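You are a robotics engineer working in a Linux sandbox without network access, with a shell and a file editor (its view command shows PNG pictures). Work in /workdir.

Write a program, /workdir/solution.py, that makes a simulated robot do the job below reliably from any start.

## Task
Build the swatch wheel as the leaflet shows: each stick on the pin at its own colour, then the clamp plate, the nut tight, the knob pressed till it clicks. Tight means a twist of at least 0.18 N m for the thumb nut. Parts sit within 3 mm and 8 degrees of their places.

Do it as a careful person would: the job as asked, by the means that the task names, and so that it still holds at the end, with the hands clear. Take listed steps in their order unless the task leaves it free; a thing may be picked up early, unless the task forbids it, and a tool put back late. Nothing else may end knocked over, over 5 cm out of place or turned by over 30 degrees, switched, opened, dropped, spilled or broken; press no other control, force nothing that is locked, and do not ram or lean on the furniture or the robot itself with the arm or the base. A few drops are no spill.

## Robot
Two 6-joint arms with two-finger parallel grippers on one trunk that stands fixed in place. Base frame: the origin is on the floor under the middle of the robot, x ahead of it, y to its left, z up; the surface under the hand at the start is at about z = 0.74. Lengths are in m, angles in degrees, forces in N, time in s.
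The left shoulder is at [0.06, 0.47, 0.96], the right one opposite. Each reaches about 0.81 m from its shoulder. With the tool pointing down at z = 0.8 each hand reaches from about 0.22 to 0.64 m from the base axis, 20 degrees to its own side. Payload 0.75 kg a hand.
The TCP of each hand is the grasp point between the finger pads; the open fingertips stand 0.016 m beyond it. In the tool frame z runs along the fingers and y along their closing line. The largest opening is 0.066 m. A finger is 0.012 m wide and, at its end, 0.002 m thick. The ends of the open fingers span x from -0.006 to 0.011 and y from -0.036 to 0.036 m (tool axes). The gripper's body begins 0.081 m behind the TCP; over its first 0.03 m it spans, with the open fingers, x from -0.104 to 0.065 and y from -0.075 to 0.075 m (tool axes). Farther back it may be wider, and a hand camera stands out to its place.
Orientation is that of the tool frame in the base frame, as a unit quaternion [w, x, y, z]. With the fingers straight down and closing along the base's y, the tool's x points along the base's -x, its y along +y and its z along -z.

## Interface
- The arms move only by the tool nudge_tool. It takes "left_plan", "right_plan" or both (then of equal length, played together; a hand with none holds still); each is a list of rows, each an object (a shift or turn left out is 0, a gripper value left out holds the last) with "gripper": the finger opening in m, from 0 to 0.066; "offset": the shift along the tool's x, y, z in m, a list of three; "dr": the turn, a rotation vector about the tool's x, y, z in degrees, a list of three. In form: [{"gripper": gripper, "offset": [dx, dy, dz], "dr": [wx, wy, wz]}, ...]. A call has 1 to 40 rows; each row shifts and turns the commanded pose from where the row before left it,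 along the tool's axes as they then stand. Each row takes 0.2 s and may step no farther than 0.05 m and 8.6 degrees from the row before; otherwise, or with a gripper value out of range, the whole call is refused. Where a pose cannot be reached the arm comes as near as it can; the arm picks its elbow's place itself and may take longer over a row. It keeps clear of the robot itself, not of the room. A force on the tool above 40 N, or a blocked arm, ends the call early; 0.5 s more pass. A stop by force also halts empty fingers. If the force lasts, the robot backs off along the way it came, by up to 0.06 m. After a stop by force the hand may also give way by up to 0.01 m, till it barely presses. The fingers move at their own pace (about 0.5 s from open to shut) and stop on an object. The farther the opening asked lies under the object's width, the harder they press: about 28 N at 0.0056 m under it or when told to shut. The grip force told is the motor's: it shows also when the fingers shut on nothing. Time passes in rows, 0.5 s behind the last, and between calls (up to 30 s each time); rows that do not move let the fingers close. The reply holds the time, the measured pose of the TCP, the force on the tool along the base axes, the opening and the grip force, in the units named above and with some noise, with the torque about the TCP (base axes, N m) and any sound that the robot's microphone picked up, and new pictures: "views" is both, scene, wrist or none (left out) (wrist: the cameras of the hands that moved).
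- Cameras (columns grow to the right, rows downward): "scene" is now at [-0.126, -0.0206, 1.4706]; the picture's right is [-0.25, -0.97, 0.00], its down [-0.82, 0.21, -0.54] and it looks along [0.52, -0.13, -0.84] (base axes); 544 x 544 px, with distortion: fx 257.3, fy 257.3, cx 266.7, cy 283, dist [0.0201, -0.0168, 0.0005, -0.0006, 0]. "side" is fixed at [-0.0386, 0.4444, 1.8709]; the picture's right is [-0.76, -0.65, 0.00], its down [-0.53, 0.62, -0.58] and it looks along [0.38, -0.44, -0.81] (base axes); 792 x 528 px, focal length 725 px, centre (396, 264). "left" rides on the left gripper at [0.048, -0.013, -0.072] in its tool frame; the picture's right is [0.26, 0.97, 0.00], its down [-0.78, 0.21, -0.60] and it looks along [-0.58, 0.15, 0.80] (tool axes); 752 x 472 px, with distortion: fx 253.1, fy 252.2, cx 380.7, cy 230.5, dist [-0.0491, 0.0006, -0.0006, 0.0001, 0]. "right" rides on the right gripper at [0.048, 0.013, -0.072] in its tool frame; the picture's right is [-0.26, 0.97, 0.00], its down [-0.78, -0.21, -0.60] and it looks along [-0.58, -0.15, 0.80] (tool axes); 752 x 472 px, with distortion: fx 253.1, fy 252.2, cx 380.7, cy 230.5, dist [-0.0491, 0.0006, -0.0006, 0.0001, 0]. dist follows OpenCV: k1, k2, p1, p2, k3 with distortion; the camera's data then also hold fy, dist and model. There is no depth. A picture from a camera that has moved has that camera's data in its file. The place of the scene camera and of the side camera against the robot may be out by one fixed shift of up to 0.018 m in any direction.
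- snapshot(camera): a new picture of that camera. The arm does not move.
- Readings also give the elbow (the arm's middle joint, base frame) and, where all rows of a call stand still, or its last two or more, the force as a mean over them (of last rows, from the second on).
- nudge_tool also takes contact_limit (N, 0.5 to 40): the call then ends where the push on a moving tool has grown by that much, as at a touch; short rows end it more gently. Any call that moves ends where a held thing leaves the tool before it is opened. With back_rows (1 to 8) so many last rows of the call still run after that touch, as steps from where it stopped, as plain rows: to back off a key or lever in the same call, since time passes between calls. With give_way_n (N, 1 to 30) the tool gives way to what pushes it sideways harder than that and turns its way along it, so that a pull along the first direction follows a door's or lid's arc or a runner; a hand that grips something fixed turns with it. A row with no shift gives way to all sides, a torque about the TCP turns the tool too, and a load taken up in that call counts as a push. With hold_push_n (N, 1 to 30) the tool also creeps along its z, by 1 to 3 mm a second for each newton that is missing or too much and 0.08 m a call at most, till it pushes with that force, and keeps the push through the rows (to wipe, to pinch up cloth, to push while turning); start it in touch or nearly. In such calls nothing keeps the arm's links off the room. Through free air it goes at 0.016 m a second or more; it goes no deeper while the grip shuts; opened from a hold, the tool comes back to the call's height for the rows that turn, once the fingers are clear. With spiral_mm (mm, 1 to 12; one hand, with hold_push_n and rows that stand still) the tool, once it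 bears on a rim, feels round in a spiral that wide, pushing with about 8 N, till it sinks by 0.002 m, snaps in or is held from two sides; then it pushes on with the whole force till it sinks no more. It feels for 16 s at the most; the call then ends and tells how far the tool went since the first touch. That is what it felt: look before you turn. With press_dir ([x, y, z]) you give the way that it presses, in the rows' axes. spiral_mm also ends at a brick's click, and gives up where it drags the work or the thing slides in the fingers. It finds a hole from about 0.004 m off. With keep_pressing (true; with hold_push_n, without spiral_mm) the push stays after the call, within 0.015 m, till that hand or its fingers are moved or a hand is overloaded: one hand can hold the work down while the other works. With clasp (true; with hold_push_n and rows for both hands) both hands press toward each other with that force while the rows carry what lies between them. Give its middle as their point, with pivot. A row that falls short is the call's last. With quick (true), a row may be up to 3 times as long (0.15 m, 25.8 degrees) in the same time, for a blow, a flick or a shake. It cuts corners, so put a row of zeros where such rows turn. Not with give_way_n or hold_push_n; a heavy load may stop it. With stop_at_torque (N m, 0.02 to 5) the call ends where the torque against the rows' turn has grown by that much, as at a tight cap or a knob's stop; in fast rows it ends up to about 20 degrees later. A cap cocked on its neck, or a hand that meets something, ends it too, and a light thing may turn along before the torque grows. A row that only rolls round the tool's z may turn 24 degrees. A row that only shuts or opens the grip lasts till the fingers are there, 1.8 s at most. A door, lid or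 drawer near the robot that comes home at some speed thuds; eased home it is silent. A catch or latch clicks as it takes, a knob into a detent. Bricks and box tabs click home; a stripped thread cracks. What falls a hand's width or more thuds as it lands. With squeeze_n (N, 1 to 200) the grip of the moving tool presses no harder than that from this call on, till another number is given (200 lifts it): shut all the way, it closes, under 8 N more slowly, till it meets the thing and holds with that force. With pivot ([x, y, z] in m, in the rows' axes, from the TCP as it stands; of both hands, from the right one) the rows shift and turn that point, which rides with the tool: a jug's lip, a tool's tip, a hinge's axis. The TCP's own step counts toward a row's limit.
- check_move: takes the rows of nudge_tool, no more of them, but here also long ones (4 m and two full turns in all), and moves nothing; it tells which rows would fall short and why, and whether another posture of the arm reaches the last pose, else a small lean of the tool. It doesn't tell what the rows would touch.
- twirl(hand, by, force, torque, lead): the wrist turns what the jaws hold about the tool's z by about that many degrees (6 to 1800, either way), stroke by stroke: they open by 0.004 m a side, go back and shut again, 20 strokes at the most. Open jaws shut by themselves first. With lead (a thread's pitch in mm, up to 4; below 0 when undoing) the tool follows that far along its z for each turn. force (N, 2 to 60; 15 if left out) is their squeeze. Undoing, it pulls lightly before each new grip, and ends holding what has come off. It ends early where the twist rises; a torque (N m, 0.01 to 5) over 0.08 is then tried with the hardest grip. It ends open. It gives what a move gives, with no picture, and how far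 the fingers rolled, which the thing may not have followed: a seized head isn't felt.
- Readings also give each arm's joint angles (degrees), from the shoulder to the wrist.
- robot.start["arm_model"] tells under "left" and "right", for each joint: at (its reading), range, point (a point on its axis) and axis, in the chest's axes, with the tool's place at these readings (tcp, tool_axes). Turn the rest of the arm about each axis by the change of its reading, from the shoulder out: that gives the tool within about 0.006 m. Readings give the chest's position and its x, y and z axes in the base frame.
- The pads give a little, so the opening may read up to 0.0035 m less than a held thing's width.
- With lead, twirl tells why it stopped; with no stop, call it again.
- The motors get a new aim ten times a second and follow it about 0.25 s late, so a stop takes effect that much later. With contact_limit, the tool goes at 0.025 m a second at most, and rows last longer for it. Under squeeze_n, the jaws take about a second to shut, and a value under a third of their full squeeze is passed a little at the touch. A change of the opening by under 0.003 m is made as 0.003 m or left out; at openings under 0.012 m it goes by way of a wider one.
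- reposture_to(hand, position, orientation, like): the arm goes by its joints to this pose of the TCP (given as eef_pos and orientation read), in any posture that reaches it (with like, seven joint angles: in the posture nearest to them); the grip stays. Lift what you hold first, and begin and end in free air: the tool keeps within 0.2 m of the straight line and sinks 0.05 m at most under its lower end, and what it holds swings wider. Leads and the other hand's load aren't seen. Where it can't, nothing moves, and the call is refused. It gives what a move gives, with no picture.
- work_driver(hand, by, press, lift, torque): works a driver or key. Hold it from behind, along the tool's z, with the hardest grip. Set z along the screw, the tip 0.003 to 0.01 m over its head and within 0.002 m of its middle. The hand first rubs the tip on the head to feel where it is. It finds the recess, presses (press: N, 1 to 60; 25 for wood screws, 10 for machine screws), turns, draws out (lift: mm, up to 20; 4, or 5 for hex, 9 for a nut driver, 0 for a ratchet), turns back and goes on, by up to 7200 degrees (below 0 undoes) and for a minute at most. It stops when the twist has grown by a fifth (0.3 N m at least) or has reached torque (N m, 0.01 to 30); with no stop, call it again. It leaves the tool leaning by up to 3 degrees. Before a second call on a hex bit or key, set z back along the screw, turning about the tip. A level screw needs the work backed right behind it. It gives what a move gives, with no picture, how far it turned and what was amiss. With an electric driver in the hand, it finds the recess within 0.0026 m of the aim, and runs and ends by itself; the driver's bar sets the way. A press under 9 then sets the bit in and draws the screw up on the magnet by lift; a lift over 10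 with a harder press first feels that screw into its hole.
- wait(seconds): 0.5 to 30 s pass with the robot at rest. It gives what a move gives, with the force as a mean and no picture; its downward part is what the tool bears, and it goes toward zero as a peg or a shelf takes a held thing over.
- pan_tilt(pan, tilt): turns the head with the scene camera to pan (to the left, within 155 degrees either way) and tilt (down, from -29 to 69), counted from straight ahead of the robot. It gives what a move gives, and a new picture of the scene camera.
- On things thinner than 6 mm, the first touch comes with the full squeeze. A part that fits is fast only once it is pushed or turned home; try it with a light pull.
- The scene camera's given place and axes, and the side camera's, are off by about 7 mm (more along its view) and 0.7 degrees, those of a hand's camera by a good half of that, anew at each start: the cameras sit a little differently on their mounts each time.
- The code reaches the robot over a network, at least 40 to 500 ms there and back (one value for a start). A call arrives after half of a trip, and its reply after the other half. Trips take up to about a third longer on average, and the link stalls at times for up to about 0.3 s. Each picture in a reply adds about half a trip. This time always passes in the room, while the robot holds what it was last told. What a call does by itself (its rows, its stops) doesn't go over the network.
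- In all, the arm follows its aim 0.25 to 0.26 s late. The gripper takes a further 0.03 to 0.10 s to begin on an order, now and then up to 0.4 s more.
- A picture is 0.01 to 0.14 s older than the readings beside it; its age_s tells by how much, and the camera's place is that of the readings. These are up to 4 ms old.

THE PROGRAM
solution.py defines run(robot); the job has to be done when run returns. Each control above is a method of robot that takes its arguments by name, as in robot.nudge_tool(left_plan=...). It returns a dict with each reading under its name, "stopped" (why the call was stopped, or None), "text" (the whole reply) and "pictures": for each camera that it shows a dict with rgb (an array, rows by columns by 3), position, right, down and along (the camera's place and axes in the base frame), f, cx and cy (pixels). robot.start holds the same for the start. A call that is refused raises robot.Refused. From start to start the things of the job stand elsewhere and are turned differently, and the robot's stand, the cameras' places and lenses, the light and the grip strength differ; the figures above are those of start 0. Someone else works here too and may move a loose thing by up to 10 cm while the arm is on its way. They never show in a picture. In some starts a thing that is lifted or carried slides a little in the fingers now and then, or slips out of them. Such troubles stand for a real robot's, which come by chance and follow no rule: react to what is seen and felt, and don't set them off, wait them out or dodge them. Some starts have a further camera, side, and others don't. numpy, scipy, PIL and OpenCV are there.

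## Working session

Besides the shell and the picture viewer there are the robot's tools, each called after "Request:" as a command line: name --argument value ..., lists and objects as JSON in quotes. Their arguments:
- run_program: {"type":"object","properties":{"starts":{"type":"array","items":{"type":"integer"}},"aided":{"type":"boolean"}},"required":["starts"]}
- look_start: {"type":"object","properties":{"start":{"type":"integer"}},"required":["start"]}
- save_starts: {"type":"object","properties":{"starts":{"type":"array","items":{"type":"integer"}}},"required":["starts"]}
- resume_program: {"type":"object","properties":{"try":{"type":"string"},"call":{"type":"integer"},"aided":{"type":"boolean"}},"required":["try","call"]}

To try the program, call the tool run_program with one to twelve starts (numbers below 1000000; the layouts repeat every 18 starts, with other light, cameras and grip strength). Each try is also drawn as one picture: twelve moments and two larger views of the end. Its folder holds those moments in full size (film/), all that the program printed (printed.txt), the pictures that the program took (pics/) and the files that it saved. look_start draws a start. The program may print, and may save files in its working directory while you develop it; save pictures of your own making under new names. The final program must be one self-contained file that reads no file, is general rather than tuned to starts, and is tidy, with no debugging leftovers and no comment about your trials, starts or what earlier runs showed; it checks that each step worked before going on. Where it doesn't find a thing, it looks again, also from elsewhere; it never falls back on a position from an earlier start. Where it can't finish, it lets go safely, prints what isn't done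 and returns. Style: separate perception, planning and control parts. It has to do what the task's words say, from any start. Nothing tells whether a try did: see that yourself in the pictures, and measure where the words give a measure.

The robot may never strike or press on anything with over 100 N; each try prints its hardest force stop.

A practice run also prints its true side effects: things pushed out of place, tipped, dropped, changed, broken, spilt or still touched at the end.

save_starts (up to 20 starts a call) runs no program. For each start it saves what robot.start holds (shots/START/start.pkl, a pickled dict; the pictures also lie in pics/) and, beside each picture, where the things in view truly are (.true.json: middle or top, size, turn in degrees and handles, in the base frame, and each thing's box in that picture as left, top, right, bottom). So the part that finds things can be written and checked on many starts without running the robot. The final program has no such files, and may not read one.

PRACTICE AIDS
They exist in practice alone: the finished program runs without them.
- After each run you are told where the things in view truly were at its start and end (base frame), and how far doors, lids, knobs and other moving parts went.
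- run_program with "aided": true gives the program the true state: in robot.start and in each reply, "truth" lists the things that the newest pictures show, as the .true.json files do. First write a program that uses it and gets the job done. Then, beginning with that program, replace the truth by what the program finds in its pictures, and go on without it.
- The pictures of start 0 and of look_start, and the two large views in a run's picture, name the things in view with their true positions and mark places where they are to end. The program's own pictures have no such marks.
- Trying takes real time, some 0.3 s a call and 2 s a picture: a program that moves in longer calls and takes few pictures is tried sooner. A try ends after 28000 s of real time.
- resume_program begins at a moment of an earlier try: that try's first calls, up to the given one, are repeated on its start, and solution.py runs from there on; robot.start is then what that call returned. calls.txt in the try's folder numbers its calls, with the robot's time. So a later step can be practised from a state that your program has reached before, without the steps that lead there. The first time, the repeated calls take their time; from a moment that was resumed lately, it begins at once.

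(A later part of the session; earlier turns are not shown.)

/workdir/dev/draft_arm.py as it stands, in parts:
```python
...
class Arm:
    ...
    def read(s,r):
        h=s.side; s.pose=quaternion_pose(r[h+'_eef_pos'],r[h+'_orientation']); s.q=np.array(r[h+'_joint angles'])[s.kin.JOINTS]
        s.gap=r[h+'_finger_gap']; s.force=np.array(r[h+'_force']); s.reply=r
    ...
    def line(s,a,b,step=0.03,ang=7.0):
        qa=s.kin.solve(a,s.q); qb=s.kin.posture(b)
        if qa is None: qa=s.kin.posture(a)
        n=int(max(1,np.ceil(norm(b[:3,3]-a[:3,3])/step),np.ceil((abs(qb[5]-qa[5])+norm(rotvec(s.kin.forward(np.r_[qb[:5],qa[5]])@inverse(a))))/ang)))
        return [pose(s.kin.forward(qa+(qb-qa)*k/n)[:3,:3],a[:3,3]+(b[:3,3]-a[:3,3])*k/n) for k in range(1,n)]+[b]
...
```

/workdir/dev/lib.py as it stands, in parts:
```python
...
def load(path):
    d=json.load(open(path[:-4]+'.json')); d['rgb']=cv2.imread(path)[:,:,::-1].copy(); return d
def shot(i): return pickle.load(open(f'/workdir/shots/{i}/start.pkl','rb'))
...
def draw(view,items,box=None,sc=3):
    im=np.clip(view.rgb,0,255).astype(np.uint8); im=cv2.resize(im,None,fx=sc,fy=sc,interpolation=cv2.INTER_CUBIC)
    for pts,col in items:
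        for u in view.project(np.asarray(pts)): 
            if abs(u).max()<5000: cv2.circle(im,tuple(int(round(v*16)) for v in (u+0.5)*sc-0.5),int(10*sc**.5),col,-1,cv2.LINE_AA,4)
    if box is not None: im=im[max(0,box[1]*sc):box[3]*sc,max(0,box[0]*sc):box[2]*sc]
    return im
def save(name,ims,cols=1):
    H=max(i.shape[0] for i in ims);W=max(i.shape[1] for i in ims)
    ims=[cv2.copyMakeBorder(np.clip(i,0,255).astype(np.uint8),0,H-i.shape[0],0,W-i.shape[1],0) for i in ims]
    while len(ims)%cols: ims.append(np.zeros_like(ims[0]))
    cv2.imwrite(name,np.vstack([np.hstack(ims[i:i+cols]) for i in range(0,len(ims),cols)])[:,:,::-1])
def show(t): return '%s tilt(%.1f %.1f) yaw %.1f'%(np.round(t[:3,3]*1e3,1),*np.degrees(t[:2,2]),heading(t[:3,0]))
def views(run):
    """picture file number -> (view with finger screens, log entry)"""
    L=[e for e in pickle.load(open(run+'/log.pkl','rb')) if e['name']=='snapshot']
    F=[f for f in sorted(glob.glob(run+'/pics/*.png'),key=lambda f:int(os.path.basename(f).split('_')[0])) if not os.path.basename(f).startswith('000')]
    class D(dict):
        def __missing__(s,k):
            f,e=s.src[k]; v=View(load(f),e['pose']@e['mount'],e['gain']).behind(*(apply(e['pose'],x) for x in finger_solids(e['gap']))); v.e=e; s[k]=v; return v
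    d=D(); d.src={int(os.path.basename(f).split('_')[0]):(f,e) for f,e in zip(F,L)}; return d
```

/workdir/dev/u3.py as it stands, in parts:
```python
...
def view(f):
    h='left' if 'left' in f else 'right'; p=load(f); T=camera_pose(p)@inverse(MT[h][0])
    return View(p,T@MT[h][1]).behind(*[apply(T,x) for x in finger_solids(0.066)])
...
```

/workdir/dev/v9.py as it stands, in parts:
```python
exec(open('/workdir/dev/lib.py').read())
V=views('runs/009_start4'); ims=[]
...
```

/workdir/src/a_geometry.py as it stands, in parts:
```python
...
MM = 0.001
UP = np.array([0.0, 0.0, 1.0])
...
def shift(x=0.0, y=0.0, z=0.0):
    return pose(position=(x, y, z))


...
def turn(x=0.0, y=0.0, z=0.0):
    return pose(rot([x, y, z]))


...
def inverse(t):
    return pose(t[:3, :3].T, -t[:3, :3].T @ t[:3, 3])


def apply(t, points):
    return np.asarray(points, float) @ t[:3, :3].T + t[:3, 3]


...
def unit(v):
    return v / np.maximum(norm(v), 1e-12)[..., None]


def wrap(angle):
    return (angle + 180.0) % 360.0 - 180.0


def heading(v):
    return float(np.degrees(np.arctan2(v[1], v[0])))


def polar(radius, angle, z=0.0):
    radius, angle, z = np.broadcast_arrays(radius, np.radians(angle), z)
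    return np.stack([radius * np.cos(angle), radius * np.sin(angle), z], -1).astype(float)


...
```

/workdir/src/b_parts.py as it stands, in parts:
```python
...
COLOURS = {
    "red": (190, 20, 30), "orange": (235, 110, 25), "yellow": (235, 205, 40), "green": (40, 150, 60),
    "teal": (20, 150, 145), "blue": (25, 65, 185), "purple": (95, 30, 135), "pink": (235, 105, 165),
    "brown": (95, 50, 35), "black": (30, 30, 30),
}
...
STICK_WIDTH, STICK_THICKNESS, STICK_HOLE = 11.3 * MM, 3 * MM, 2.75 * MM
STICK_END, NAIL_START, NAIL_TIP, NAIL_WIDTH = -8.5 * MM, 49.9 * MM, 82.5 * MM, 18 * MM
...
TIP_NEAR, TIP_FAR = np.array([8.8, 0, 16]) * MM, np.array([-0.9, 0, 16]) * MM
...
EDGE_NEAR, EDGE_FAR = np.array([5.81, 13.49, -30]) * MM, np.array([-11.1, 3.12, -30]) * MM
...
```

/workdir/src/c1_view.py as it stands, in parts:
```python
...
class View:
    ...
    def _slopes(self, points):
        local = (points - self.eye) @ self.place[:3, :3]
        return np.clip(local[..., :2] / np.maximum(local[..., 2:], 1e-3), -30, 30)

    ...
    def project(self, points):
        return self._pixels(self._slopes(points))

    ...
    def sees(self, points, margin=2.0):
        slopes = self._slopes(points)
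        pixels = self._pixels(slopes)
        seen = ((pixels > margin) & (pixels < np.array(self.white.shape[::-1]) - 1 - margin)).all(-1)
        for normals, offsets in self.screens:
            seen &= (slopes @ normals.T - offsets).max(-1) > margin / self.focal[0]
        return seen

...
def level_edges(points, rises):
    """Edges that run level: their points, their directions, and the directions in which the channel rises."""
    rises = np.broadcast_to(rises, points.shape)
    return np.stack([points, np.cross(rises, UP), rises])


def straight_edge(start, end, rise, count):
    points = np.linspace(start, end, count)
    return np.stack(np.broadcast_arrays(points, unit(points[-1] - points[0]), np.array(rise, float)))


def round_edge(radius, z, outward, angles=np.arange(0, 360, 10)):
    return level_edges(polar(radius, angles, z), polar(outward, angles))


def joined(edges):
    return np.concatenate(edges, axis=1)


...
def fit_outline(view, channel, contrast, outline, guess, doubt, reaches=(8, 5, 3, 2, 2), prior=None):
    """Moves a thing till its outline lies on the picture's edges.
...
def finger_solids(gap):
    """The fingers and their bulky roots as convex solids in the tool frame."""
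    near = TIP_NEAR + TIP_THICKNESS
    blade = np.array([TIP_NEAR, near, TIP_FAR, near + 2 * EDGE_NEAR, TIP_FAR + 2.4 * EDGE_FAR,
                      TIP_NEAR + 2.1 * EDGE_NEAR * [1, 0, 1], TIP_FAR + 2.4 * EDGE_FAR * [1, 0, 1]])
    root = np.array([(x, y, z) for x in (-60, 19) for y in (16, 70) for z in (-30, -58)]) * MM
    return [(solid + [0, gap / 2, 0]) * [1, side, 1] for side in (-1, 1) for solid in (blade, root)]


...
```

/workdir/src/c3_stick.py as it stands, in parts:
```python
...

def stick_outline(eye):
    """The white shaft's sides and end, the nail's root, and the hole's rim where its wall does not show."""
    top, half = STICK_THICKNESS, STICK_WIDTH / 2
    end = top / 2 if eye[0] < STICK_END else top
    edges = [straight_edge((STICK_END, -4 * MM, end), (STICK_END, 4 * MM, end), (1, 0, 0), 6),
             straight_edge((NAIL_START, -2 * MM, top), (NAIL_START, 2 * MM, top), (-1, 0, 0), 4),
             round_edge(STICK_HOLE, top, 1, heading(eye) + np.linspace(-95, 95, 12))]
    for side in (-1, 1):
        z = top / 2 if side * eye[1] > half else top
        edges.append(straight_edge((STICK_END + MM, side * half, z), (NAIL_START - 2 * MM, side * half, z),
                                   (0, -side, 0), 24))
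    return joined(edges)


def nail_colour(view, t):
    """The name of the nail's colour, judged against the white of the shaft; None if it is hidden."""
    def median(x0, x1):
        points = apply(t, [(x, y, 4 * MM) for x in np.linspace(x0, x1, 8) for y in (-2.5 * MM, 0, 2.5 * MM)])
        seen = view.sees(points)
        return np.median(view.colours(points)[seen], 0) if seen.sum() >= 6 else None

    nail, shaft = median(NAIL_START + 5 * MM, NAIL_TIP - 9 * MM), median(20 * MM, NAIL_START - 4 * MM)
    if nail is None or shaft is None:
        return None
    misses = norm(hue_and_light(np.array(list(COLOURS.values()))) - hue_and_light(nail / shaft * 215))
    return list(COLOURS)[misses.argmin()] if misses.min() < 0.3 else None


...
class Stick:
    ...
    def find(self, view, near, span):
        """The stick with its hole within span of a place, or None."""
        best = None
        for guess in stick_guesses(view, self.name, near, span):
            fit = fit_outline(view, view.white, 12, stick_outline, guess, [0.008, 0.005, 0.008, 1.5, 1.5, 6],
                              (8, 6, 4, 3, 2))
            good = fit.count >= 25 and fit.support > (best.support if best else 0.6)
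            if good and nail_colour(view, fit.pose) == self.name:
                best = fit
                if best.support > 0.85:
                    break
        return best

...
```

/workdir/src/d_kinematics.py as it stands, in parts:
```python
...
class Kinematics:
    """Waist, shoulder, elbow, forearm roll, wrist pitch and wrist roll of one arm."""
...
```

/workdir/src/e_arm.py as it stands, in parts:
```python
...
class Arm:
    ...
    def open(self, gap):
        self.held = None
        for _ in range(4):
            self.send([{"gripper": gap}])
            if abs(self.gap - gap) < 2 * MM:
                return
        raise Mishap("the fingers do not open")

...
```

```bash
cd /workdir && cat > dev/w2.py <<'E'
exec(open('/workdir/dev/lib.py').read())
run=sys.argv[1]; V=views(run)
print(Kinematics(shot(4),'left').range)
ims=[]
L=pickle.load(open(run+'/log.pkl','rb'))
for k,(f,e) in V.src.items():
    if e['held'] in sys.argv[2:]:
        v=V[k]; nxt=[x for x in L if x['n']>e['n']][0]
        h=nxt['hold']; t=v.e['pose']@h; t0=v.e['pose']@e['hold']
        ed=stick_outline(apply(inverse(t),v.eye)); 
        im=draw(v,[(apply(t,ed[0]),(255,0,0)),(apply(t0,ed[0]),(0,0,255))],(280,130,520,400),2)
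        cv2.putText(im,'%d n%d'%(k,e['n']),(4,14),0,0.5,(255,255,0),1); ims.append(im); print(k,e['n'],show(e['hold']),'->',show(h))
save('v/a.png',ims[:8],4)
E
python3 dev/w2.py runs/012_start4 orange pink
```

```text
[[-175.  175.]
 [-104.   70.]
 [   2.  178.]
 [-175.  175.]
 [-105.  126.]
 [-175.  175.]]
70 56 [26.6  0.   8.6] tilt(0.3 0.0) yaw 180.0 -> [23.9  1.6 12.9] tilt(0.0 0.0) yaw -179.7
75 60 [23.9  1.6 12.9] tilt(0.0 0.0) yaw -179.7 -> [24.9  0.4  8.7] tilt(-7.8 -0.1) yaw -179.8
77 62 [24.9  0.4  8.7] tilt(-7.8 -0.1) yaw -179.8 -> [25.7  0.2  7.9] tilt(-7.6 -0.1) yaw -179.8
82 66 [25.7  0.2  7.9] tilt(-7.6 -0.1) yaw -179.8 -> [26.3  0.5  9. ] tilt(-15.8 -0.1) yaw -179.7
432 388 [27.9  0.  10.1] tilt(0.7 0.0) yaw 180.0 -> [27.7 -0.3  9.5] tilt(0.5 0.1) yaw 179.8
436 392 [27.7 -0.3  9.5] tilt(0.5 0.1) yaw 179.8 -> [25.1  1.1 15.7] tilt(17.9 0.0) yaw -179.8
438 394 [25.1  1.1 15.7] tilt(17.9 0.0) yaw -179.8 -> [25.4  0.7 15.7] tilt(17.6 0.2) yaw -179.1
448 403 [25.4  0.7 15.7] tilt(17.6 0.2) yaw -179.1 -> [25.9  0.1 14.3] tilt(17.4 0.1) yaw -179.0
454 409 [25.9  0.1 14.3] tilt(17.4 0.1) yaw -179.0 -> [25.9  0.  13.8] tilt(17.5 0.1) yaw -179.2
```

View /workdir/v/a.png

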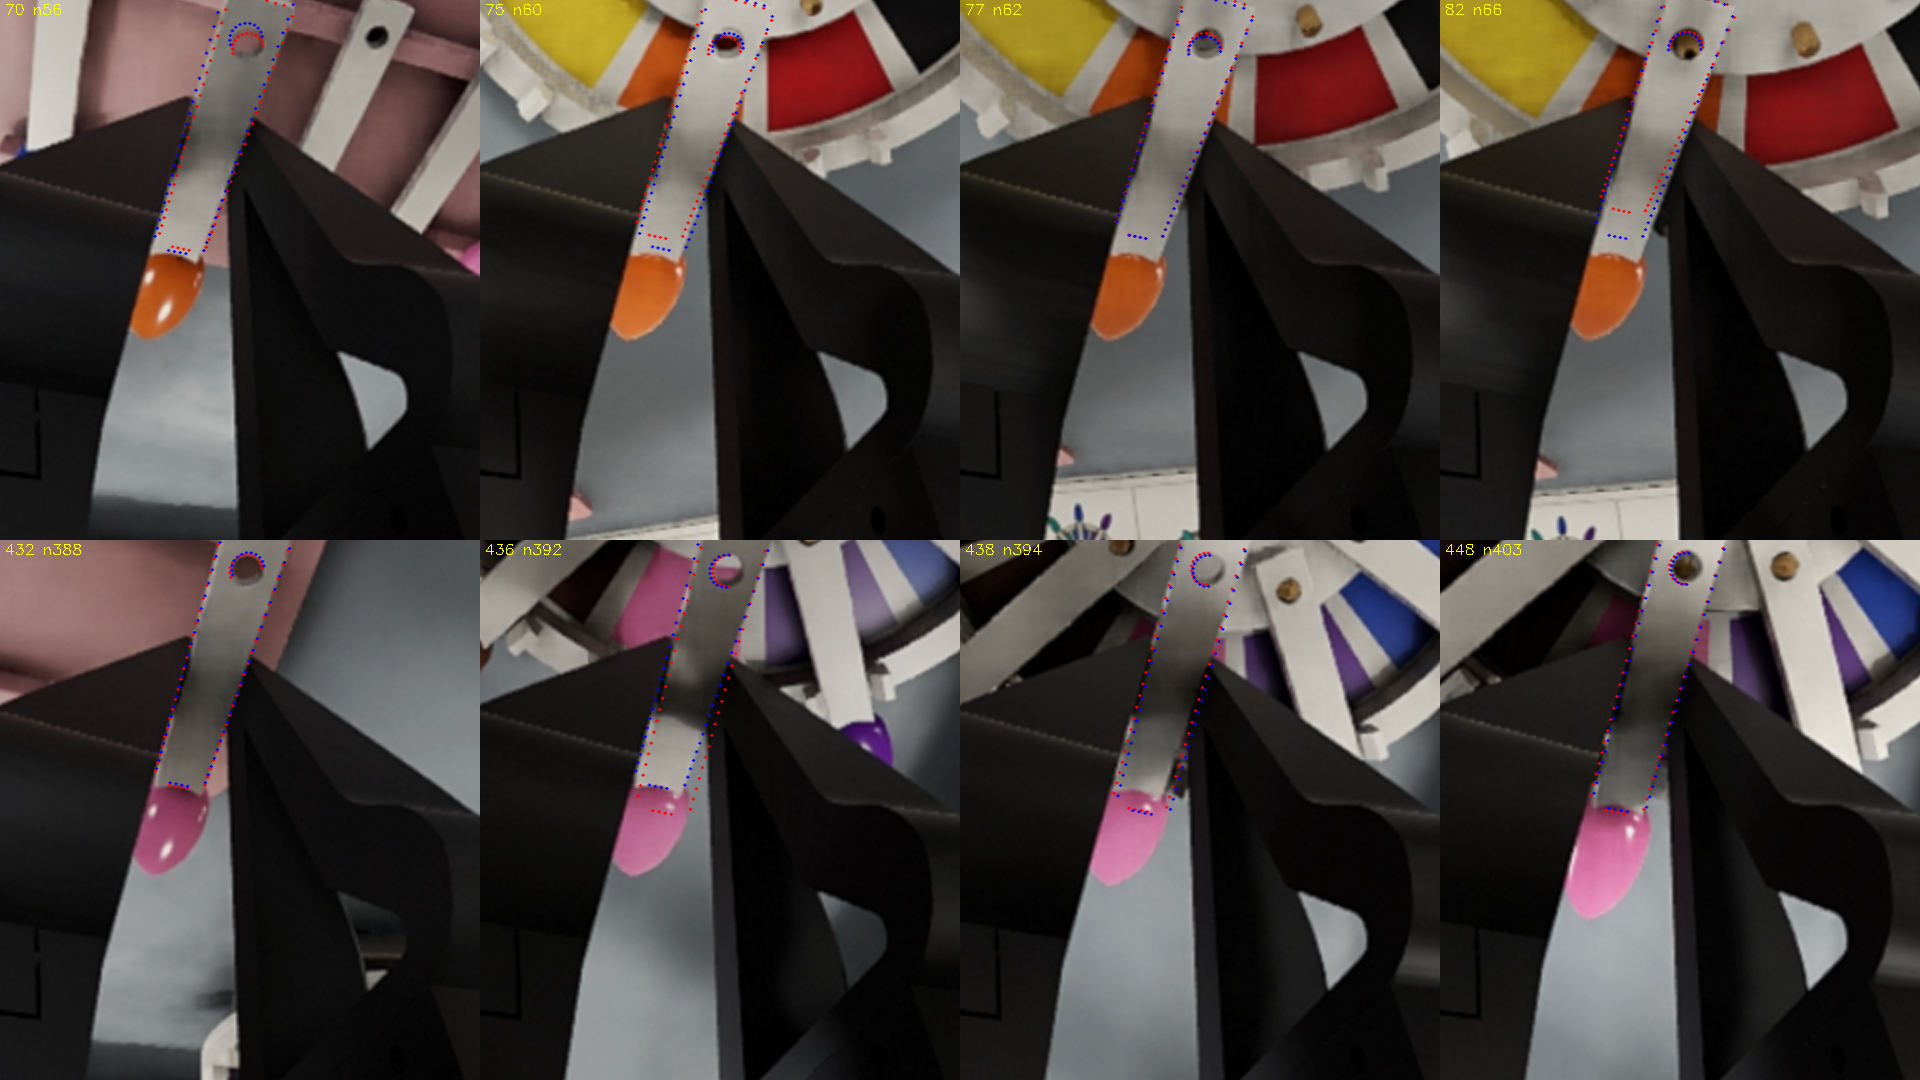

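```bash
cd /workdir && cat > dev/w3.py <<'E'
exec(open('/workdir/dev/lib.py').read())
run=sys.argv[1]; V=views(run)
L=pickle.load(open(run+'/log.pkl','rb'))
ims=[]
# rectified top view of sticks on the board, close up
for k,(f,e) in V.src.items():
    if e['held'] is None and e['gap']>0.06 and e['pose'][2,3]<0.815 and e['pose'][0,3]>0.45:
        v=V[k]
        for c in COLOURS:
            near=apply(e['pose'],[0.028,0,0]); near[2]=0.7555
            fit=Stick(c).find(v,near,0.008)
            if fit and fit.support>0.9 and c in('red','green','black','pink'):
                x,y=np.meshgrid(np.arange(-12,90,0.1),np.arange(-13,13,0.1))
                P=apply(fit.pose,np.stack([x,y,0*x+3],-1)*MM)
                im=cv2.remap(v.rgb,*np.moveaxis(v.project(P).astype(np.float32),-1,0),cv2.INTER_CUBIC)
                for gx in range(-10,90,10): cv2.line(im,((gx+12)*10,0),((gx+12)*10,15),(255,255,0),1)
                for gy in (-10,-5,0,5,10): cv2.line(im,(1000,(gy+13)*10),(1020,(gy+13)*10),(255,255,0),1)
                ims.append(im); print(k,c,apply(inverse(fit.pose),v.eye)*1e3)
save('v/a.png',ims,1)
E
python3 dev/w3.py runs/012_start4
```

```text
92 green [-23.624  -16.1736 129.1815]
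136 red [-17.3457  13.5915 122.3322]
426 pink [-23.9689 -14.2522 128.15  ]
463 black [-33.4106 -14.7364 122.43  ]
```

View /workdir/v/a.png

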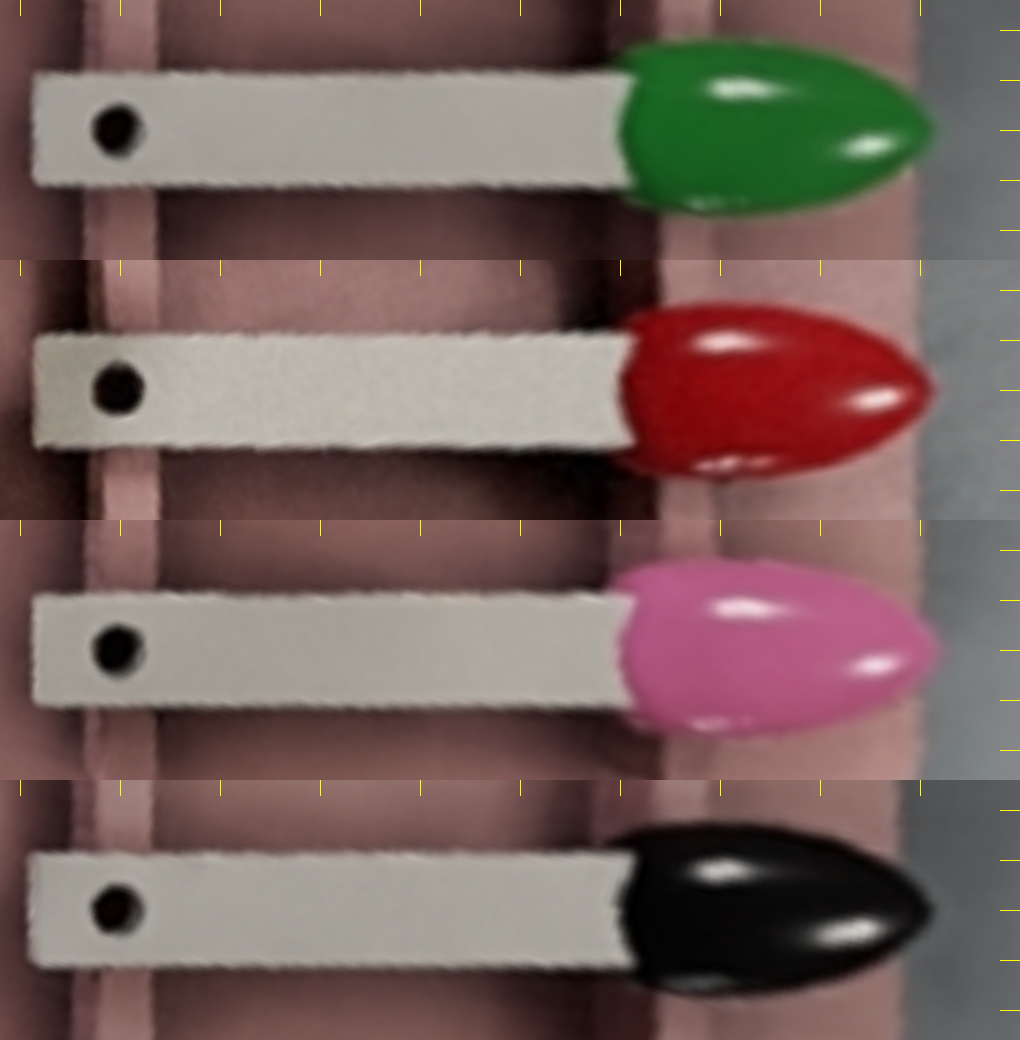

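```bash
cd /workdir && python3 - <<'E'
import re
p='src/c3_stick.py'; s=open(p).read()
a=s.index('def stick_outline'); b=s.index('def nail_colour')
s=s[:a]+'''def shaft_outline(eye, count=24):
    """The white shaft's sides and end, the nail's root, and the hole's rim where its wall does not show."""
    top, half, across = STICK_THICKNESS, STICK_WIDTH / 2, np.linspace(-4, 4, 8)
    end = top / 2 if eye[0] < STICK_END else top
    root = np.stack(np.broadcast_arrays(NAIL_START + 0.05 * across ** 2 * MM, across * MM, top), 1)
    edges = [straight_edge((STICK_END, -4 * MM, end), (STICK_END, 4 * MM, end), (1, 0, 0), 8),
             level_edges(root, polar(-1, -6 * across)),
             round_edge(STICK_HOLE, top, 1, heading(eye) + np.linspace(-95, 95, 12))]
    for side in (-1, 1):
        z = top / 2 if side * eye[1] > half else top
        edges.append(straight_edge((STICK_END + MM, side * half, z), (NAIL_START - 2 * MM, side * half, z),
                                   (0, -side, 0), count))
    return joined(edges)


def stick_outline(eye):
    """The shaft and the almond of the nail."""
    x, y = np.array([(58, 8.7), (66, 8.3), (72, 6.8), (76, 5.0), (79, 3.1), (81, 1.1)]).T * MM
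    almond = np.stack(np.broadcast_arrays(np.r_[x, x[::-1]], np.r_[y, -y[::-1]], STICK_THICKNESS), 1)
    return joined([shaft_outline(eye, 10), level_edges(almond, unit(np.cross(np.gradient(almond, axis=0), UP)))])


'''+s[b:]
s=s.replace("fit_outline(view, view.white, 12, stick_outline,","fit_outline(view, view.white, 12, shaft_outline,")
open(p,'w').write(s)
E
cat > dev/w4.py <<'E'
exec(open('/workdir/dev/lib.py').read())
run=sys.argv[1]; V=views(run)
L=pickle.load(open(run+'/log.pkl','rb'))
first={}
S=Stick('red')
def refit(view,guess,d):
    return fit_outline(view, view.hues * np.float32([1, 1, 1, 3]), 0.02, stick_outline, guess,d, (6, 4, 3, 2, 2))
prev=None
for k,(f,e) in V.src.items():
    if e['held'] in COLOURS:
        if e['held']!=prev: h0=e['hold']; print(e['side'],e['held'],show(h0))
        v=V[k]; T=v.e['pose']; out=[]
        for d in ([0.004,0.0015,0.0015,1,2,1],[0.003,0.0004,0.0006,0.5,0.6,0.5]):
            fit=refit(v,T@h0,d); h=inverse(T)@fit.pose
            out.append('%s p%.1f y%.1f s%.2f n%d'%(np.round(h[:3,3]*1e3,1),np.degrees(h[0,2]),wrap(heading(h[:3,0])-180),fit.support,fit.count))
        alt=[]
        for pitch in (8,-8,18,-18):
            pads=shift(4*MM,0,9*MM); fit=refit(v,T@pads@turn(y=pitch)@inverse(pads)@h0,d); alt.append('%.0f:%d'%(np.degrees((inverse(T)@fit.pose)[0,2]),fit.count))
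        print('  ',e['n'],' | '.join(out),*alt)
    prev=e['held']
E
python3 dev/w4.py runs/012_start4 | sed 's/  */ /g'
```

```text
left orange [26.6 0. 8.6] tilt(0.3 0.0) yaw 180.0
 56 [27. 0.3 8.4] p0.2 y0.2 s0.64 n18 | [26.9 0.3 8.5] p0.3 y0.0 s0.61 n17 -8:24 8:13 -17:9 18:11
 60 [25.9 0.7 9.3] p0.2 y0.0 s0.57 n16 | [26. 0.2 8.5] p0.3 y0.0 s0.39 n11 -8:20 8:14 -17:6 18:5
 62 [26. 0.3 8.2] p-0.0 y0.4 s0.79 n22 | [26. 0.3 8.4] p0.3 y0.1 s0.61 n17 -8:17 8:12 -17:8 18:6
 66 [25. 0.5 9. ] p0.4 y0.1 s0.59 n16 | [25.1 0.4 8.5] p0.3 y0.1 s0.63 n17 -8:16 8:10 -17:9 18:10
left green [28. 0. 9.1] tilt(0.8 0.0) yaw 180.0
 80 [27.9 0.5 8.7] p0.5 y0.5 s1.00 n28 | [27.9 0.5 8.9] p0.7 y0.2 s1.00 n28 -7:27 9:10 -17:5 18:10
 84 [27.2 0.2 8.8] p0.5 y0.3 s0.61 n17 | [27.2 0.2 9. ] p0.7 y0.1 s0.57 n16 -7:17 9:8 -17:6 18:6
 86 [27.3 0.3 8.6] p0.7 y0.1 s0.68 n19 | [27.2 0.3 8.9] p0.8 y0.0 s0.71 n20 -7:22 9:14 -17:10 18:7
 90 [27.8 0.4 8.8] p0.9 y-0.2 s0.86 n24 | [27.8 0.4 8.9] p0.8 y-0.1 s0.89 n25 -7:25 9:16 -17:8 18:13
right red [28.1 0. 8.9] tilt(0.8 0.0) yaw 180.0
 118 [27.9 -0.2 7.9] p0.3 y-0.4 s0.96 n27 | [27.8 -0.3 8.5] p0.8 y-0.1 s0.93 n26 -7:25 9:15 -17:7 18:15
 122 [27.6 -0.3 10. ] p1.1 y-0.7 s0.89 n25 | [27.8 -0.1 9. ] p0.8 y-0.2 s0.82 n23 -7:16 9:22 -17:7 19:14
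 124 [27.6 -0.3 9. ] p0.7 y0.1 s0.75 n21 | [27.6 -0.2 8.8] p0.8 y0.0 s0.75 n21 -7:20 9:18 -17:7 19:6
 128 [27.6 -0.2 8.9] p1.0 y0.1 s0.89 n25 | [27.7 -0.2 8.8] p0.9 y0.0 s0.82 n23 -7:20 9:22 -17:6 19:10
right yellow [29. 0. 6.8] tilt(0.6 0.0) yaw 180.0
 142 [29. 0. 5.4] p0.3 y-0.1 s0.82 n23 | [28.8 -0.1 6.5] p0.6 y0.0 s0.68 n19 -7:24 9:14 -17:6 18:11
 146 [28.7 -0.4 7.1] p0.6 y-0.2 s0.79 n22 | [28.8 -0.3 6.8] p0.6 y-0.1 s0.71 n20 -7:20 9:12 -17:3 18:13
 148 [28.7 -0.7 7.3] p0.4 y-0.0 s0.86 n24 | [28.8 -0.5 6.7] p0.6 y-0.0 s0.82 n23 -7:21 9:11 -17:6 18:7
 152 [28.8 -0.4 6.3] p0.4 y-0.0 s0.93 n26 | [28.7 -0.4 6.5] p0.6 y0.0 s0.93 n26 -7:24 9:13 -17:5 18:12
right teal [26.5 0. 9.3] tilt(0.7 0.0) yaw 180.0
 227 [26.2 -0.2 9.5] p0.5 y0.1 s0.89 n25 | [26.2 -0.1 9.3] p0.7 y0.1 s0.93 n26 -7:25 9:18 -17:5 18:19
 231 [26.1 -0.4 9.8] p0.4 y-0.5 s0.68 n19 | [26.1 -0.2 9.3] p0.7 y-0.1 s0.61 n17 -7:19 9:13 -17:3 18:10
 233 [26. -0.3 9.8] p0.4 y-0.1 s0.79 n22 | [26.1 -0.2 9.3] p0.7 y-0.0 s0.79 n22 -7:21 9:14 -17:3 18:12
 237 [26.2 -0. 8.8] p0.7 y-0.1 s0.86 n24 | [26.1 -0.1 9.1] p0.7 y-0.0 s0.86 n24 -7:23 9:21 -17:11 18:8
right purple [28.4 0. 9.5] tilt(0.8 0.0) yaw 180.0
 251 [28. 0. 8.7] p0.3 y-0.2 s0.93 n26 | [27.9 -0.1 9.2] p0.7 y-0.1 s0.93 n26 -7:25 9:14 -17:5 18:18
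 255 [27.4 -0. 9.7] p1.2 y0.0 s0.75 n21 | [27.4 -0. 9.5] p0.8 y-0.0 s0.75 n21 -7:16 9:17 -17:8 18:6
 257 [28. 0. 8.8] p0.8 y0.0 s0.93 n26 | [27.9 -0.1 9.3] p0.8 y0.0 s0.89 n25 -7:24 9:14 -17:7 18:14
 261 [27.9 -0.1 9. ] p0.3 y-0.1 s0.96 n27 | [27.9 -0.2 9.3] p0.7 y-0.1 s0.96 n27 -7:23 9:20 -17:12 18:14
right brown [27. 0. 9.] tilt(1.0 0.0) yaw 180.0
 275 [27.2 -0. 8. ] p0.3 y-0.3 s0.96 n27 | [27.1 -0.1 8.8] p0.9 y-0.2 s1.00 n28 -7:27 9:18 -17:6 19:16
 279 [27. -0.5 9.2] p1.6 y0.2 s0.71 n20 | [27.1 -0.4 9. ] p1.1 y0.0 s0.71 n20 -7:17 9:16 -17:8 19:16
 281 [27.2 -0. 8.3] p0.8 y-0.2 s0.82 n23 | [27.1 -0.1 8.8] p1.0 y-0.0 s0.82 n23 -7:20 9:16 -17:8 19:17
 284 [27. -0.3 8.9] p0.7 y-0.0 s0.82 n23 | [27. -0.2 8.9] p1.0 y-0.0 s0.82 n23 -7:19 9:23 -17:9 19:12
left blue [26.2 0. 9.1] tilt(0.8 0.0) yaw 180.0
 326 [26.4 0.3 9.6] p0.7 y-0.0 s0.57 n16 | [26.5 0.2 9.1] p0.8 y-0.0 s0.57 n16 -7:19 9:17 -17:5 18:10
 330 [25.7 0.4 9.1] p0.6 y0.1 s0.61 n17 | [25.7 0. 9. ] p0.8 y0.1 s0.68 n19 -7:12 9:20 -17:11 18:7
 332 [25.9 0.1 7.9] p0.7 y-0.0 s1.00 n28 | [25.7 0.2 8.7] p0.8 y0.0 s0.96 n27 -7:27 9:16 -17:8 18:15
 340 [25.9 0.1 7.7] p0.7 y0.2 s0.93 n26 | [25.7 0.2 8.8] p0.8 y0.0 s0.93 n26 -7:25 9:20 -17:6 18:10
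left blue [27.4 0. 8.6] tilt(-0.4 -0.0) yaw 180.0
 360 [28.2 -0.1 7.7] p-0.5 y0.1 s0.64 n18 | [28. -0.1 8.6] p-0.4 y0.1 s0.57 n16 -8:14 8:16 -18:9 17:10
 362 [27.9 0.8 9. ] p-0.3 y-0.1 s0.71 n20 | [28. -0. 8.6] p-0.4 y0.1 s0.54 n15 -8:18 8:13 -18:8 17:11
 364 [28.2 -0. 7.4] p-0.7 y0.1 s0.75 n21 | [28. 0.1 8.4] p-0.4 y-0.0 s0.71 n20 -8:19 8:14 -18:7 17:14
 369 [28. 0.3 8.4] p-0.2 y-0.2 s0.57 n16 | [28. 0.2 8.5] p-0.4 y-0.0 s0.50 n14 -8:14 8:11 -18:4 17:11
 374 [28. 0. 8.3] p-0.4 y0.1 s0.61 n17 | [28. 0. 8.6] p-0.4 y0.1 s0.57 n16 -8:18 8:12 -18:8 17:11
left pink [27.9 0. 10.1] tilt(0.7 0.0) yaw 180.0
 388 [27.7 -0.3 9.3] p0.5 y-0.2 s0.82 n23 | [27.6 -0.2 9.9] p0.7 y-0.1 s0.86 n24 -7:24 9:15 -17:6 18:14
 392 [26.7 0.4 11.3] p0.6 y-0.0 s0.68 n19 | [26.9 0.2 10.1] p0.7 y-0.0 s0.61 n17 -7:15 9:22 -17:10 18:10
 394 [27.1 0. 10.7] p0.6 y0.2 s0.71 n20 | [27.2 -0. 10.2] p0.7 y0.1 s0.75 n21 -7:18 9:23 -17:8 18:21
 403 [27.4 -0.4 9.9] p0.9 y-0.3 s0.64 n18 | [27.4 -0.2 10. ] p0.7 y-0.0 s0.64 n18 -7:20 9:21 -17:6 18:17
 409 [27.3 -0.4 10.1] p0.6 y-0.4 s0.71 n20 | [27.3 -0.3 10.1] p0.7 y-0.1 s0.71 n20 -7:17 9:24 -17:8 18:20
left black [29.1 0. 9. ] tilt(0.9 0.0) yaw 180.0
 425 [29. 0.2 8.7] p0.8 y0.1 s1.00 n28 | [29. 0.2 8.9] p0.9 y0.1 s1.00 n28 -7:22 9:15 -17:7 19:12
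 429 [29.1 0.1 7.8] p0.3 y0.3 s0.79 n22 | [28.9 0.1 8.8] p0.9 y-0.0 s0.68 n19 -7:24 9:15 -17:6 19:13
 431 [28.8 0.6 9.5] p0.9 y-0.1 s0.75 n21 | [28.9 0.4 8.9] p0.9 y-0.0 s0.68 n19 -7:21 9:12 -17:7 19:5
 435 [28.2 0.5 9.7] p1.2 y0.2 s0.82 n23 | [28.7 0.3 8.9] p0.9 y-0.0 s0.64 n18 -7:20 9:24 -17:7 19:9
```

```bash
cd /workdir && cat > dev/w5.py <<'E'
exec(open('/workdir/dev/lib.py').read())
run=sys.argv[1]; V=views(run)
ims=[]
for k,(f,e) in V.src.items():
    if e['n'] in map(int,sys.argv[2:]):
        v=V[k]; t=v.e['pose']@e['hold']
        P=apply(t,stick_outline(apply(inverse(t),v.eye))[0]); s=v.sees(P,3)
        it=[(P[s],(0,255,0)),(P[~s],(255,0,0))]
        for so in finger_solids(e['gap'])[::2]:
            so=apply(e['pose'],so); o=cv2.convexHull(v._slopes(so).astype(np.float32),returnPoints=False)[:,0]
            it.append((np.vstack([np.linspace(so[a],so[b],80) for a,b in zip(o,np.roll(o,-1))]),(255,255,0)))
        v.rgb=255*(v.rgb/255)**0.6
        ims.append(draw(v,it,(290,110,470,330),4))
save('v/a.png',ims,2)
E
python3 dev/w5.py runs/012_start4 56 118
```

```text
(no output)
```

View /workdir/v/a.png

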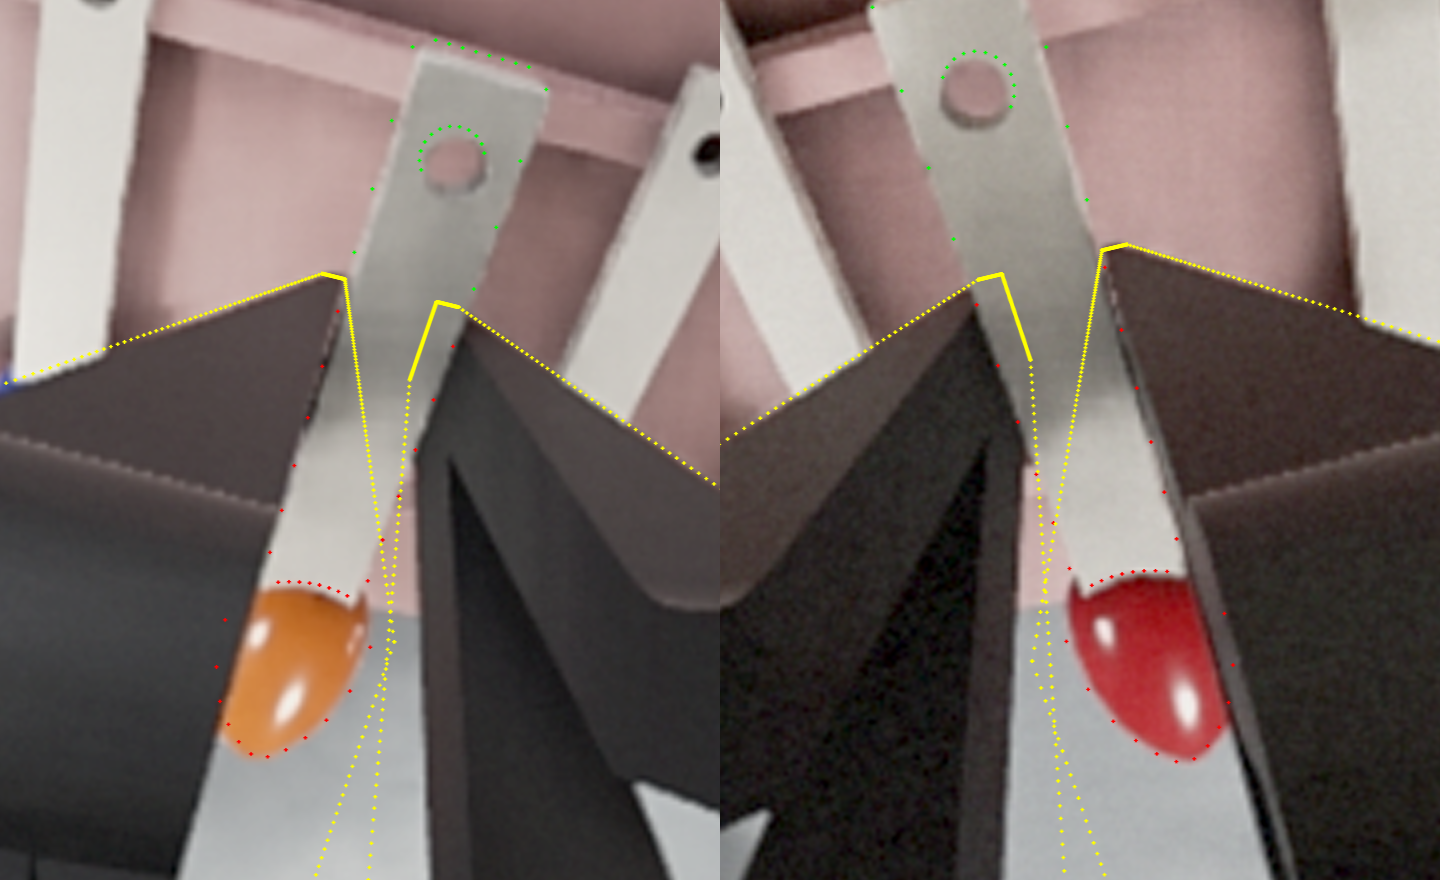

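```bash
cd /workdir && python3 - <<'E'
p='src/c1_view.py'; s=open(p).read()
s=s.replace('''                      TIP_NEAR + 2.1 * EDGE_NEAR * [1, 0, 1], TIP_FAR + 2.4 * EDGE_FAR * [1, 0, 1]])''','''                      TIP_NEAR + 2.1 * EDGE_NEAR * [1, 0.23, 1]])''')
open(p,'w').write(s)
E
cat > dev/w5.py <<'E'
exec(open('/workdir/dev/lib.py').read())
run=sys.argv[1]; V=views(run)
ims=[]
for k,(f,e) in V.src.items():
    if e['n'] in map(int,sys.argv[2:]):
        v=V[k]; it=[]
        for so in finger_solids(e['gap']):
            so=apply(e['pose'],so); o=cv2.convexHull(v._slopes(so).astype(np.float32),returnPoints=False)[:,0]
            it.append((np.vstack([np.linspace(so[a],so[b],80) for a,b in zip(o,np.roll(o,-1))]),(255,255,0)))
        v.rgb=255*(v.rgb/255)**0.6
        ims.append(draw(v,it,(100,100,660,472),1))
save('v/a.png',ims,2)
E
python3 dev/w5.py runs/012_start4 56 118 99 70
```

```text
(no output)
```

View /workdir/v/a.png

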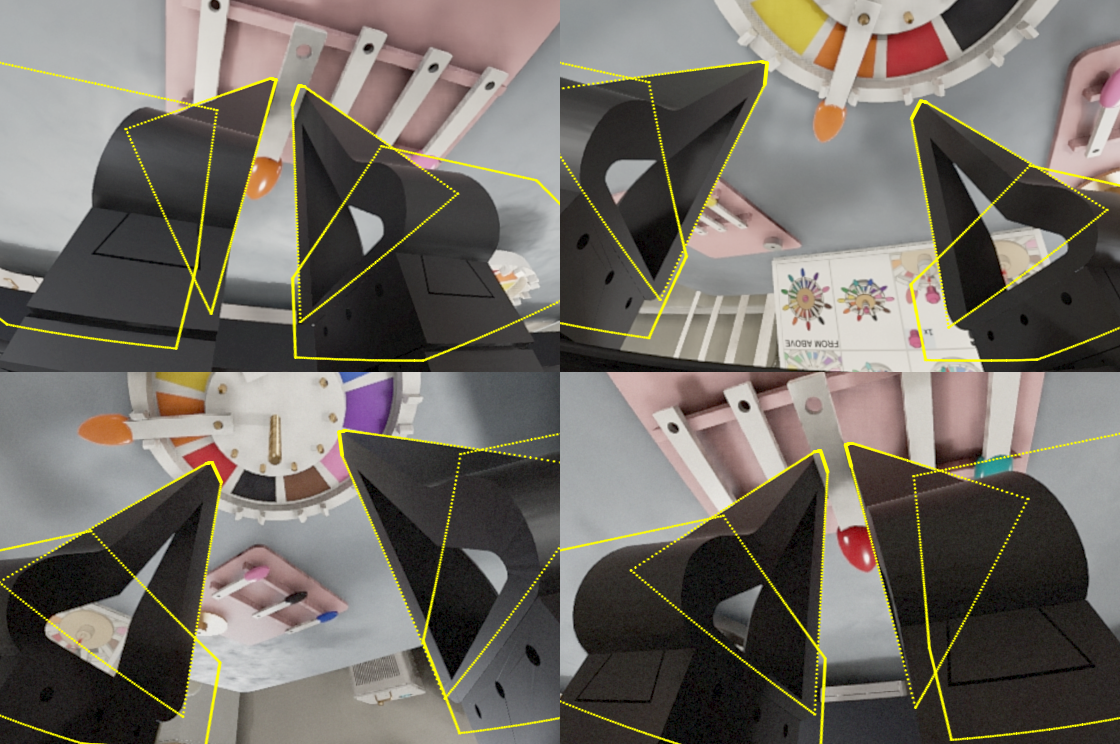

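```bash
cd /workdir && python3 dev/w4.py runs/012_start4 | sed 's/  */ /g' | awk 'NR<=15 || NR>35'
```

```text
left orange [26.6 0. 8.6] tilt(0.3 0.0) yaw 180.0
 56 [27.1 0.2 7.2] p0.7 y1.4 s0.73 n33 | [26.9 0.3 8.4] p0.4 y0.7 s0.57 n27 -8:29 9:15 -18:11 18:16
 60 [26.1 0.3 7.9] p0.1 y0.7 s0.68 n32 | [26. -0. 8.4] p0.4 y0.3 s0.64 n30 -7:24 8:12 -18:8 18:9
 62 [26.1 0.3 7.8] p-0.1 y0.6 s0.83 n39 | [25. 0.2 8.8] p-0.1 y0.3 s0.78 n36 -7:23 8:15 -18:11 18:8
 66 [25.1 0.5 8.8] p-0.2 y0.5 s0.80 n37 | [25.1 0.3 8.7] p-0.2 y0.3 s0.78 n36 -8:17 8:14 -18:11 18:14
left green [28. 0. 9.1] tilt(0.8 0.0) yaw 180.0
 80 [28.1 0.4 7.9] p-0.1 y1.0 s0.98 n46 | [27.9 0.5 8.7] p0.7 y0.6 s0.87 n40 -7:31 8:12 -17:14 18:13
 84 [27.2 0.2 9. ] p0.2 y0.8 s0.74 n35 | [27.2 0.2 9.1] p0.4 y0.7 s0.72 n34 -7:29 9:13 -17:9 18:6
 86 [27.3 0.3 8.7] p-0.1 y0.7 s0.83 n39 | [27.2 0.2 9.2] p0.3 y0.6 s0.77 n36 -7:26 9:18 -17:12 18:9
 90 [28. 0.3 8.2] p0.2 y0.8 s0.96 n45 | [27.9 0.3 8.7] p0.6 y0.7 s0.96 n45 -7:29 9:22 -17:14 19:15
right red [28.1 0. 8.9] tilt(0.8 0.0) yaw 180.0
 118 [28. -0.1 7.5] p-0.3 y-0.7 s0.96 n45 | [27.8 -0.2 8.4] p0.5 y-0.8 s0.91 n43 -7:31 9:19 -17:14 18:23
 122 [27.8 0. 8.5] p0.5 y-0.8 s0.83 n39 | [27.7 -0. 8.7] p0.7 y-0.7 s0.85 n40 -6:25 9:26 -17:12 18:18
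 124 [27.8 -0.1 8.1] p0.1 y-0.8 s0.85 n40 | [27.7 -0.1 8.6] p0.5 y-0.7 s0.87 n41 -7:26 9:10 -17:11 18:9
 128 [27.8 -0.1 8.2] p0.2 y-0.7 s0.89 n42 | [27.7 -0.2 8.7] p0.6 y-0.6 s0.89 n42 -7:22 8:27 -17:14 18:17
left blue [26.2 0. 9.1] tilt(0.8 0.0) yaw 180.0
 326 [26.6 0. 8.3] p2.0 y0.5 s0.66 n31 | [26.5 0.1 9. ] p1.1 y0.0 s0.57 n27 -7:19 9:19 -17:8 19:14
 330 [25.9 -0. 8. ] p0.8 y-0.1 s0.81 n38 | [25.8 -0. 8.5] p1.2 y-0.1 s0.81 n38 -7:16 9:21 -17:13 18:14
 332 [25.9 0. 7.9] p0.7 y-0.0 s0.98 n46 | [25.8 0.1 8.4] p1.1 y0.0 s0.96 n45 -7:27 9:18 -17:12 19:12
 340 [25.9 0.1 7.7] p0.5 y0.1 s0.96 n45 | [25.7 0.1 8.4] p1.0 y0.1 s0.96 n45 -7:25 9:29 -17:8 19:21
left blue [27.4 0. 8.6] tilt(-0.4 -0.0) yaw 180.0
 360 [28.2 -0.2 7.7] p-0.4 y0.4 s0.60 n28 | [28.1 -0.1 8.2] p-0.0 y0.3 s0.55 n26 -8:24 8:18 -18:13 17:12
 362 [28.2 -0.1 7.7] p-1.2 y0.4 s0.49 n23 | [28. -0. 8.5] p-0.3 y0.0 s0.46 n21 -8:30 8:18 -18:11 17:15
 364 [28.2 -0. 7.4] p-0.4 y0.0 s0.63 n29 | [28. 0.1 8.1] p-0.1 y0.0 s0.61 n28 -8:31 7:18 -18:10 17:18
 369 [28.1 0.1 8.1] p-0.4 y0.3 s0.43 n20 | [28. 0.2 8.3] p-0.2 y-0.2 s0.50 n23 -8:29 7:16 -18:7 17:15
 374 [28. -0. 8.3] p0.1 y0.7 s0.53 n25 | [28. -0.1 8.4] p-0.2 y0.3 s0.55 n26 -8:33 7:21 -18:8 17:12
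left pink [27.9 0. 10.1] tilt(0.7 0.0) yaw 180.0
 388 [27.7 -0.3 9.3] p0.6 y-0.4 s0.91 n43 | [27.6 -0.2 9.7] p0.9 y-0.3 s0.91 n43 -7:28 9:21 -17:13 18:17
 392 [26.7 0.3 11.1] p1.5 y-0.1 s0.74 n35 | [27. 0.2 10.3] p0.9 y-0.1 s0.77 n36 -7:16 9:30 -17:13 18:8
 394 [27. 0.1 10.9] p3.7 y0.2 s0.81 n38 | [27.2 -0.1 9.4] p1.6 y-0.1 s0.66 n31 -7:23 9:26 -17:15 18:27
 403 [27.5 -0.3 9.3] p0.7 y0.7 s0.44 n20 | [27.4 -0.2 10. ] p0.7 y0.1 s0.38 n18 -7:22 9:25 -17:8 18:32
 409 [27.3 -0.3 10.4] p0.2 y-0.2 s0.53 n25 | [27.3 -0.3 10.3] p0.4 y-0.1 s0.51 n24 -7:19 9:30 -17:16 18:33
left black [29.1 0. 9. ] tilt(0.9 0.0) yaw 180.0
 425 [29.1 0.2 8.2] p1.4 y0.7 s0.91 n42 | [29. 0.2 8.7] p0.9 y0.3 s0.83 n38 -7:24 9:21 -17:12 19:13
 429 [29.2 -0.1 7. ] p-0.3 y0.1 s0.80 n37 | [28.9 0.1 8.5] p0.9 y0.1 s0.74 n34 -7:29 9:20 -17:10 19:16
 431 [29.1 0.4 8. ] p0.6 y0.8 s0.76 n35 | [29. 0.3 8.6] p0.9 y0.2 s0.67 n31 -7:24 9:13 -17:10 19:8
 435 [28.3 0.4 8.7] p0.6 y0.3 s0.80 n37 | [28.3 0.3 8.9] p0.8 y0.2 s0.78 n36 -7:26 9:30 -17:13 18:11
```

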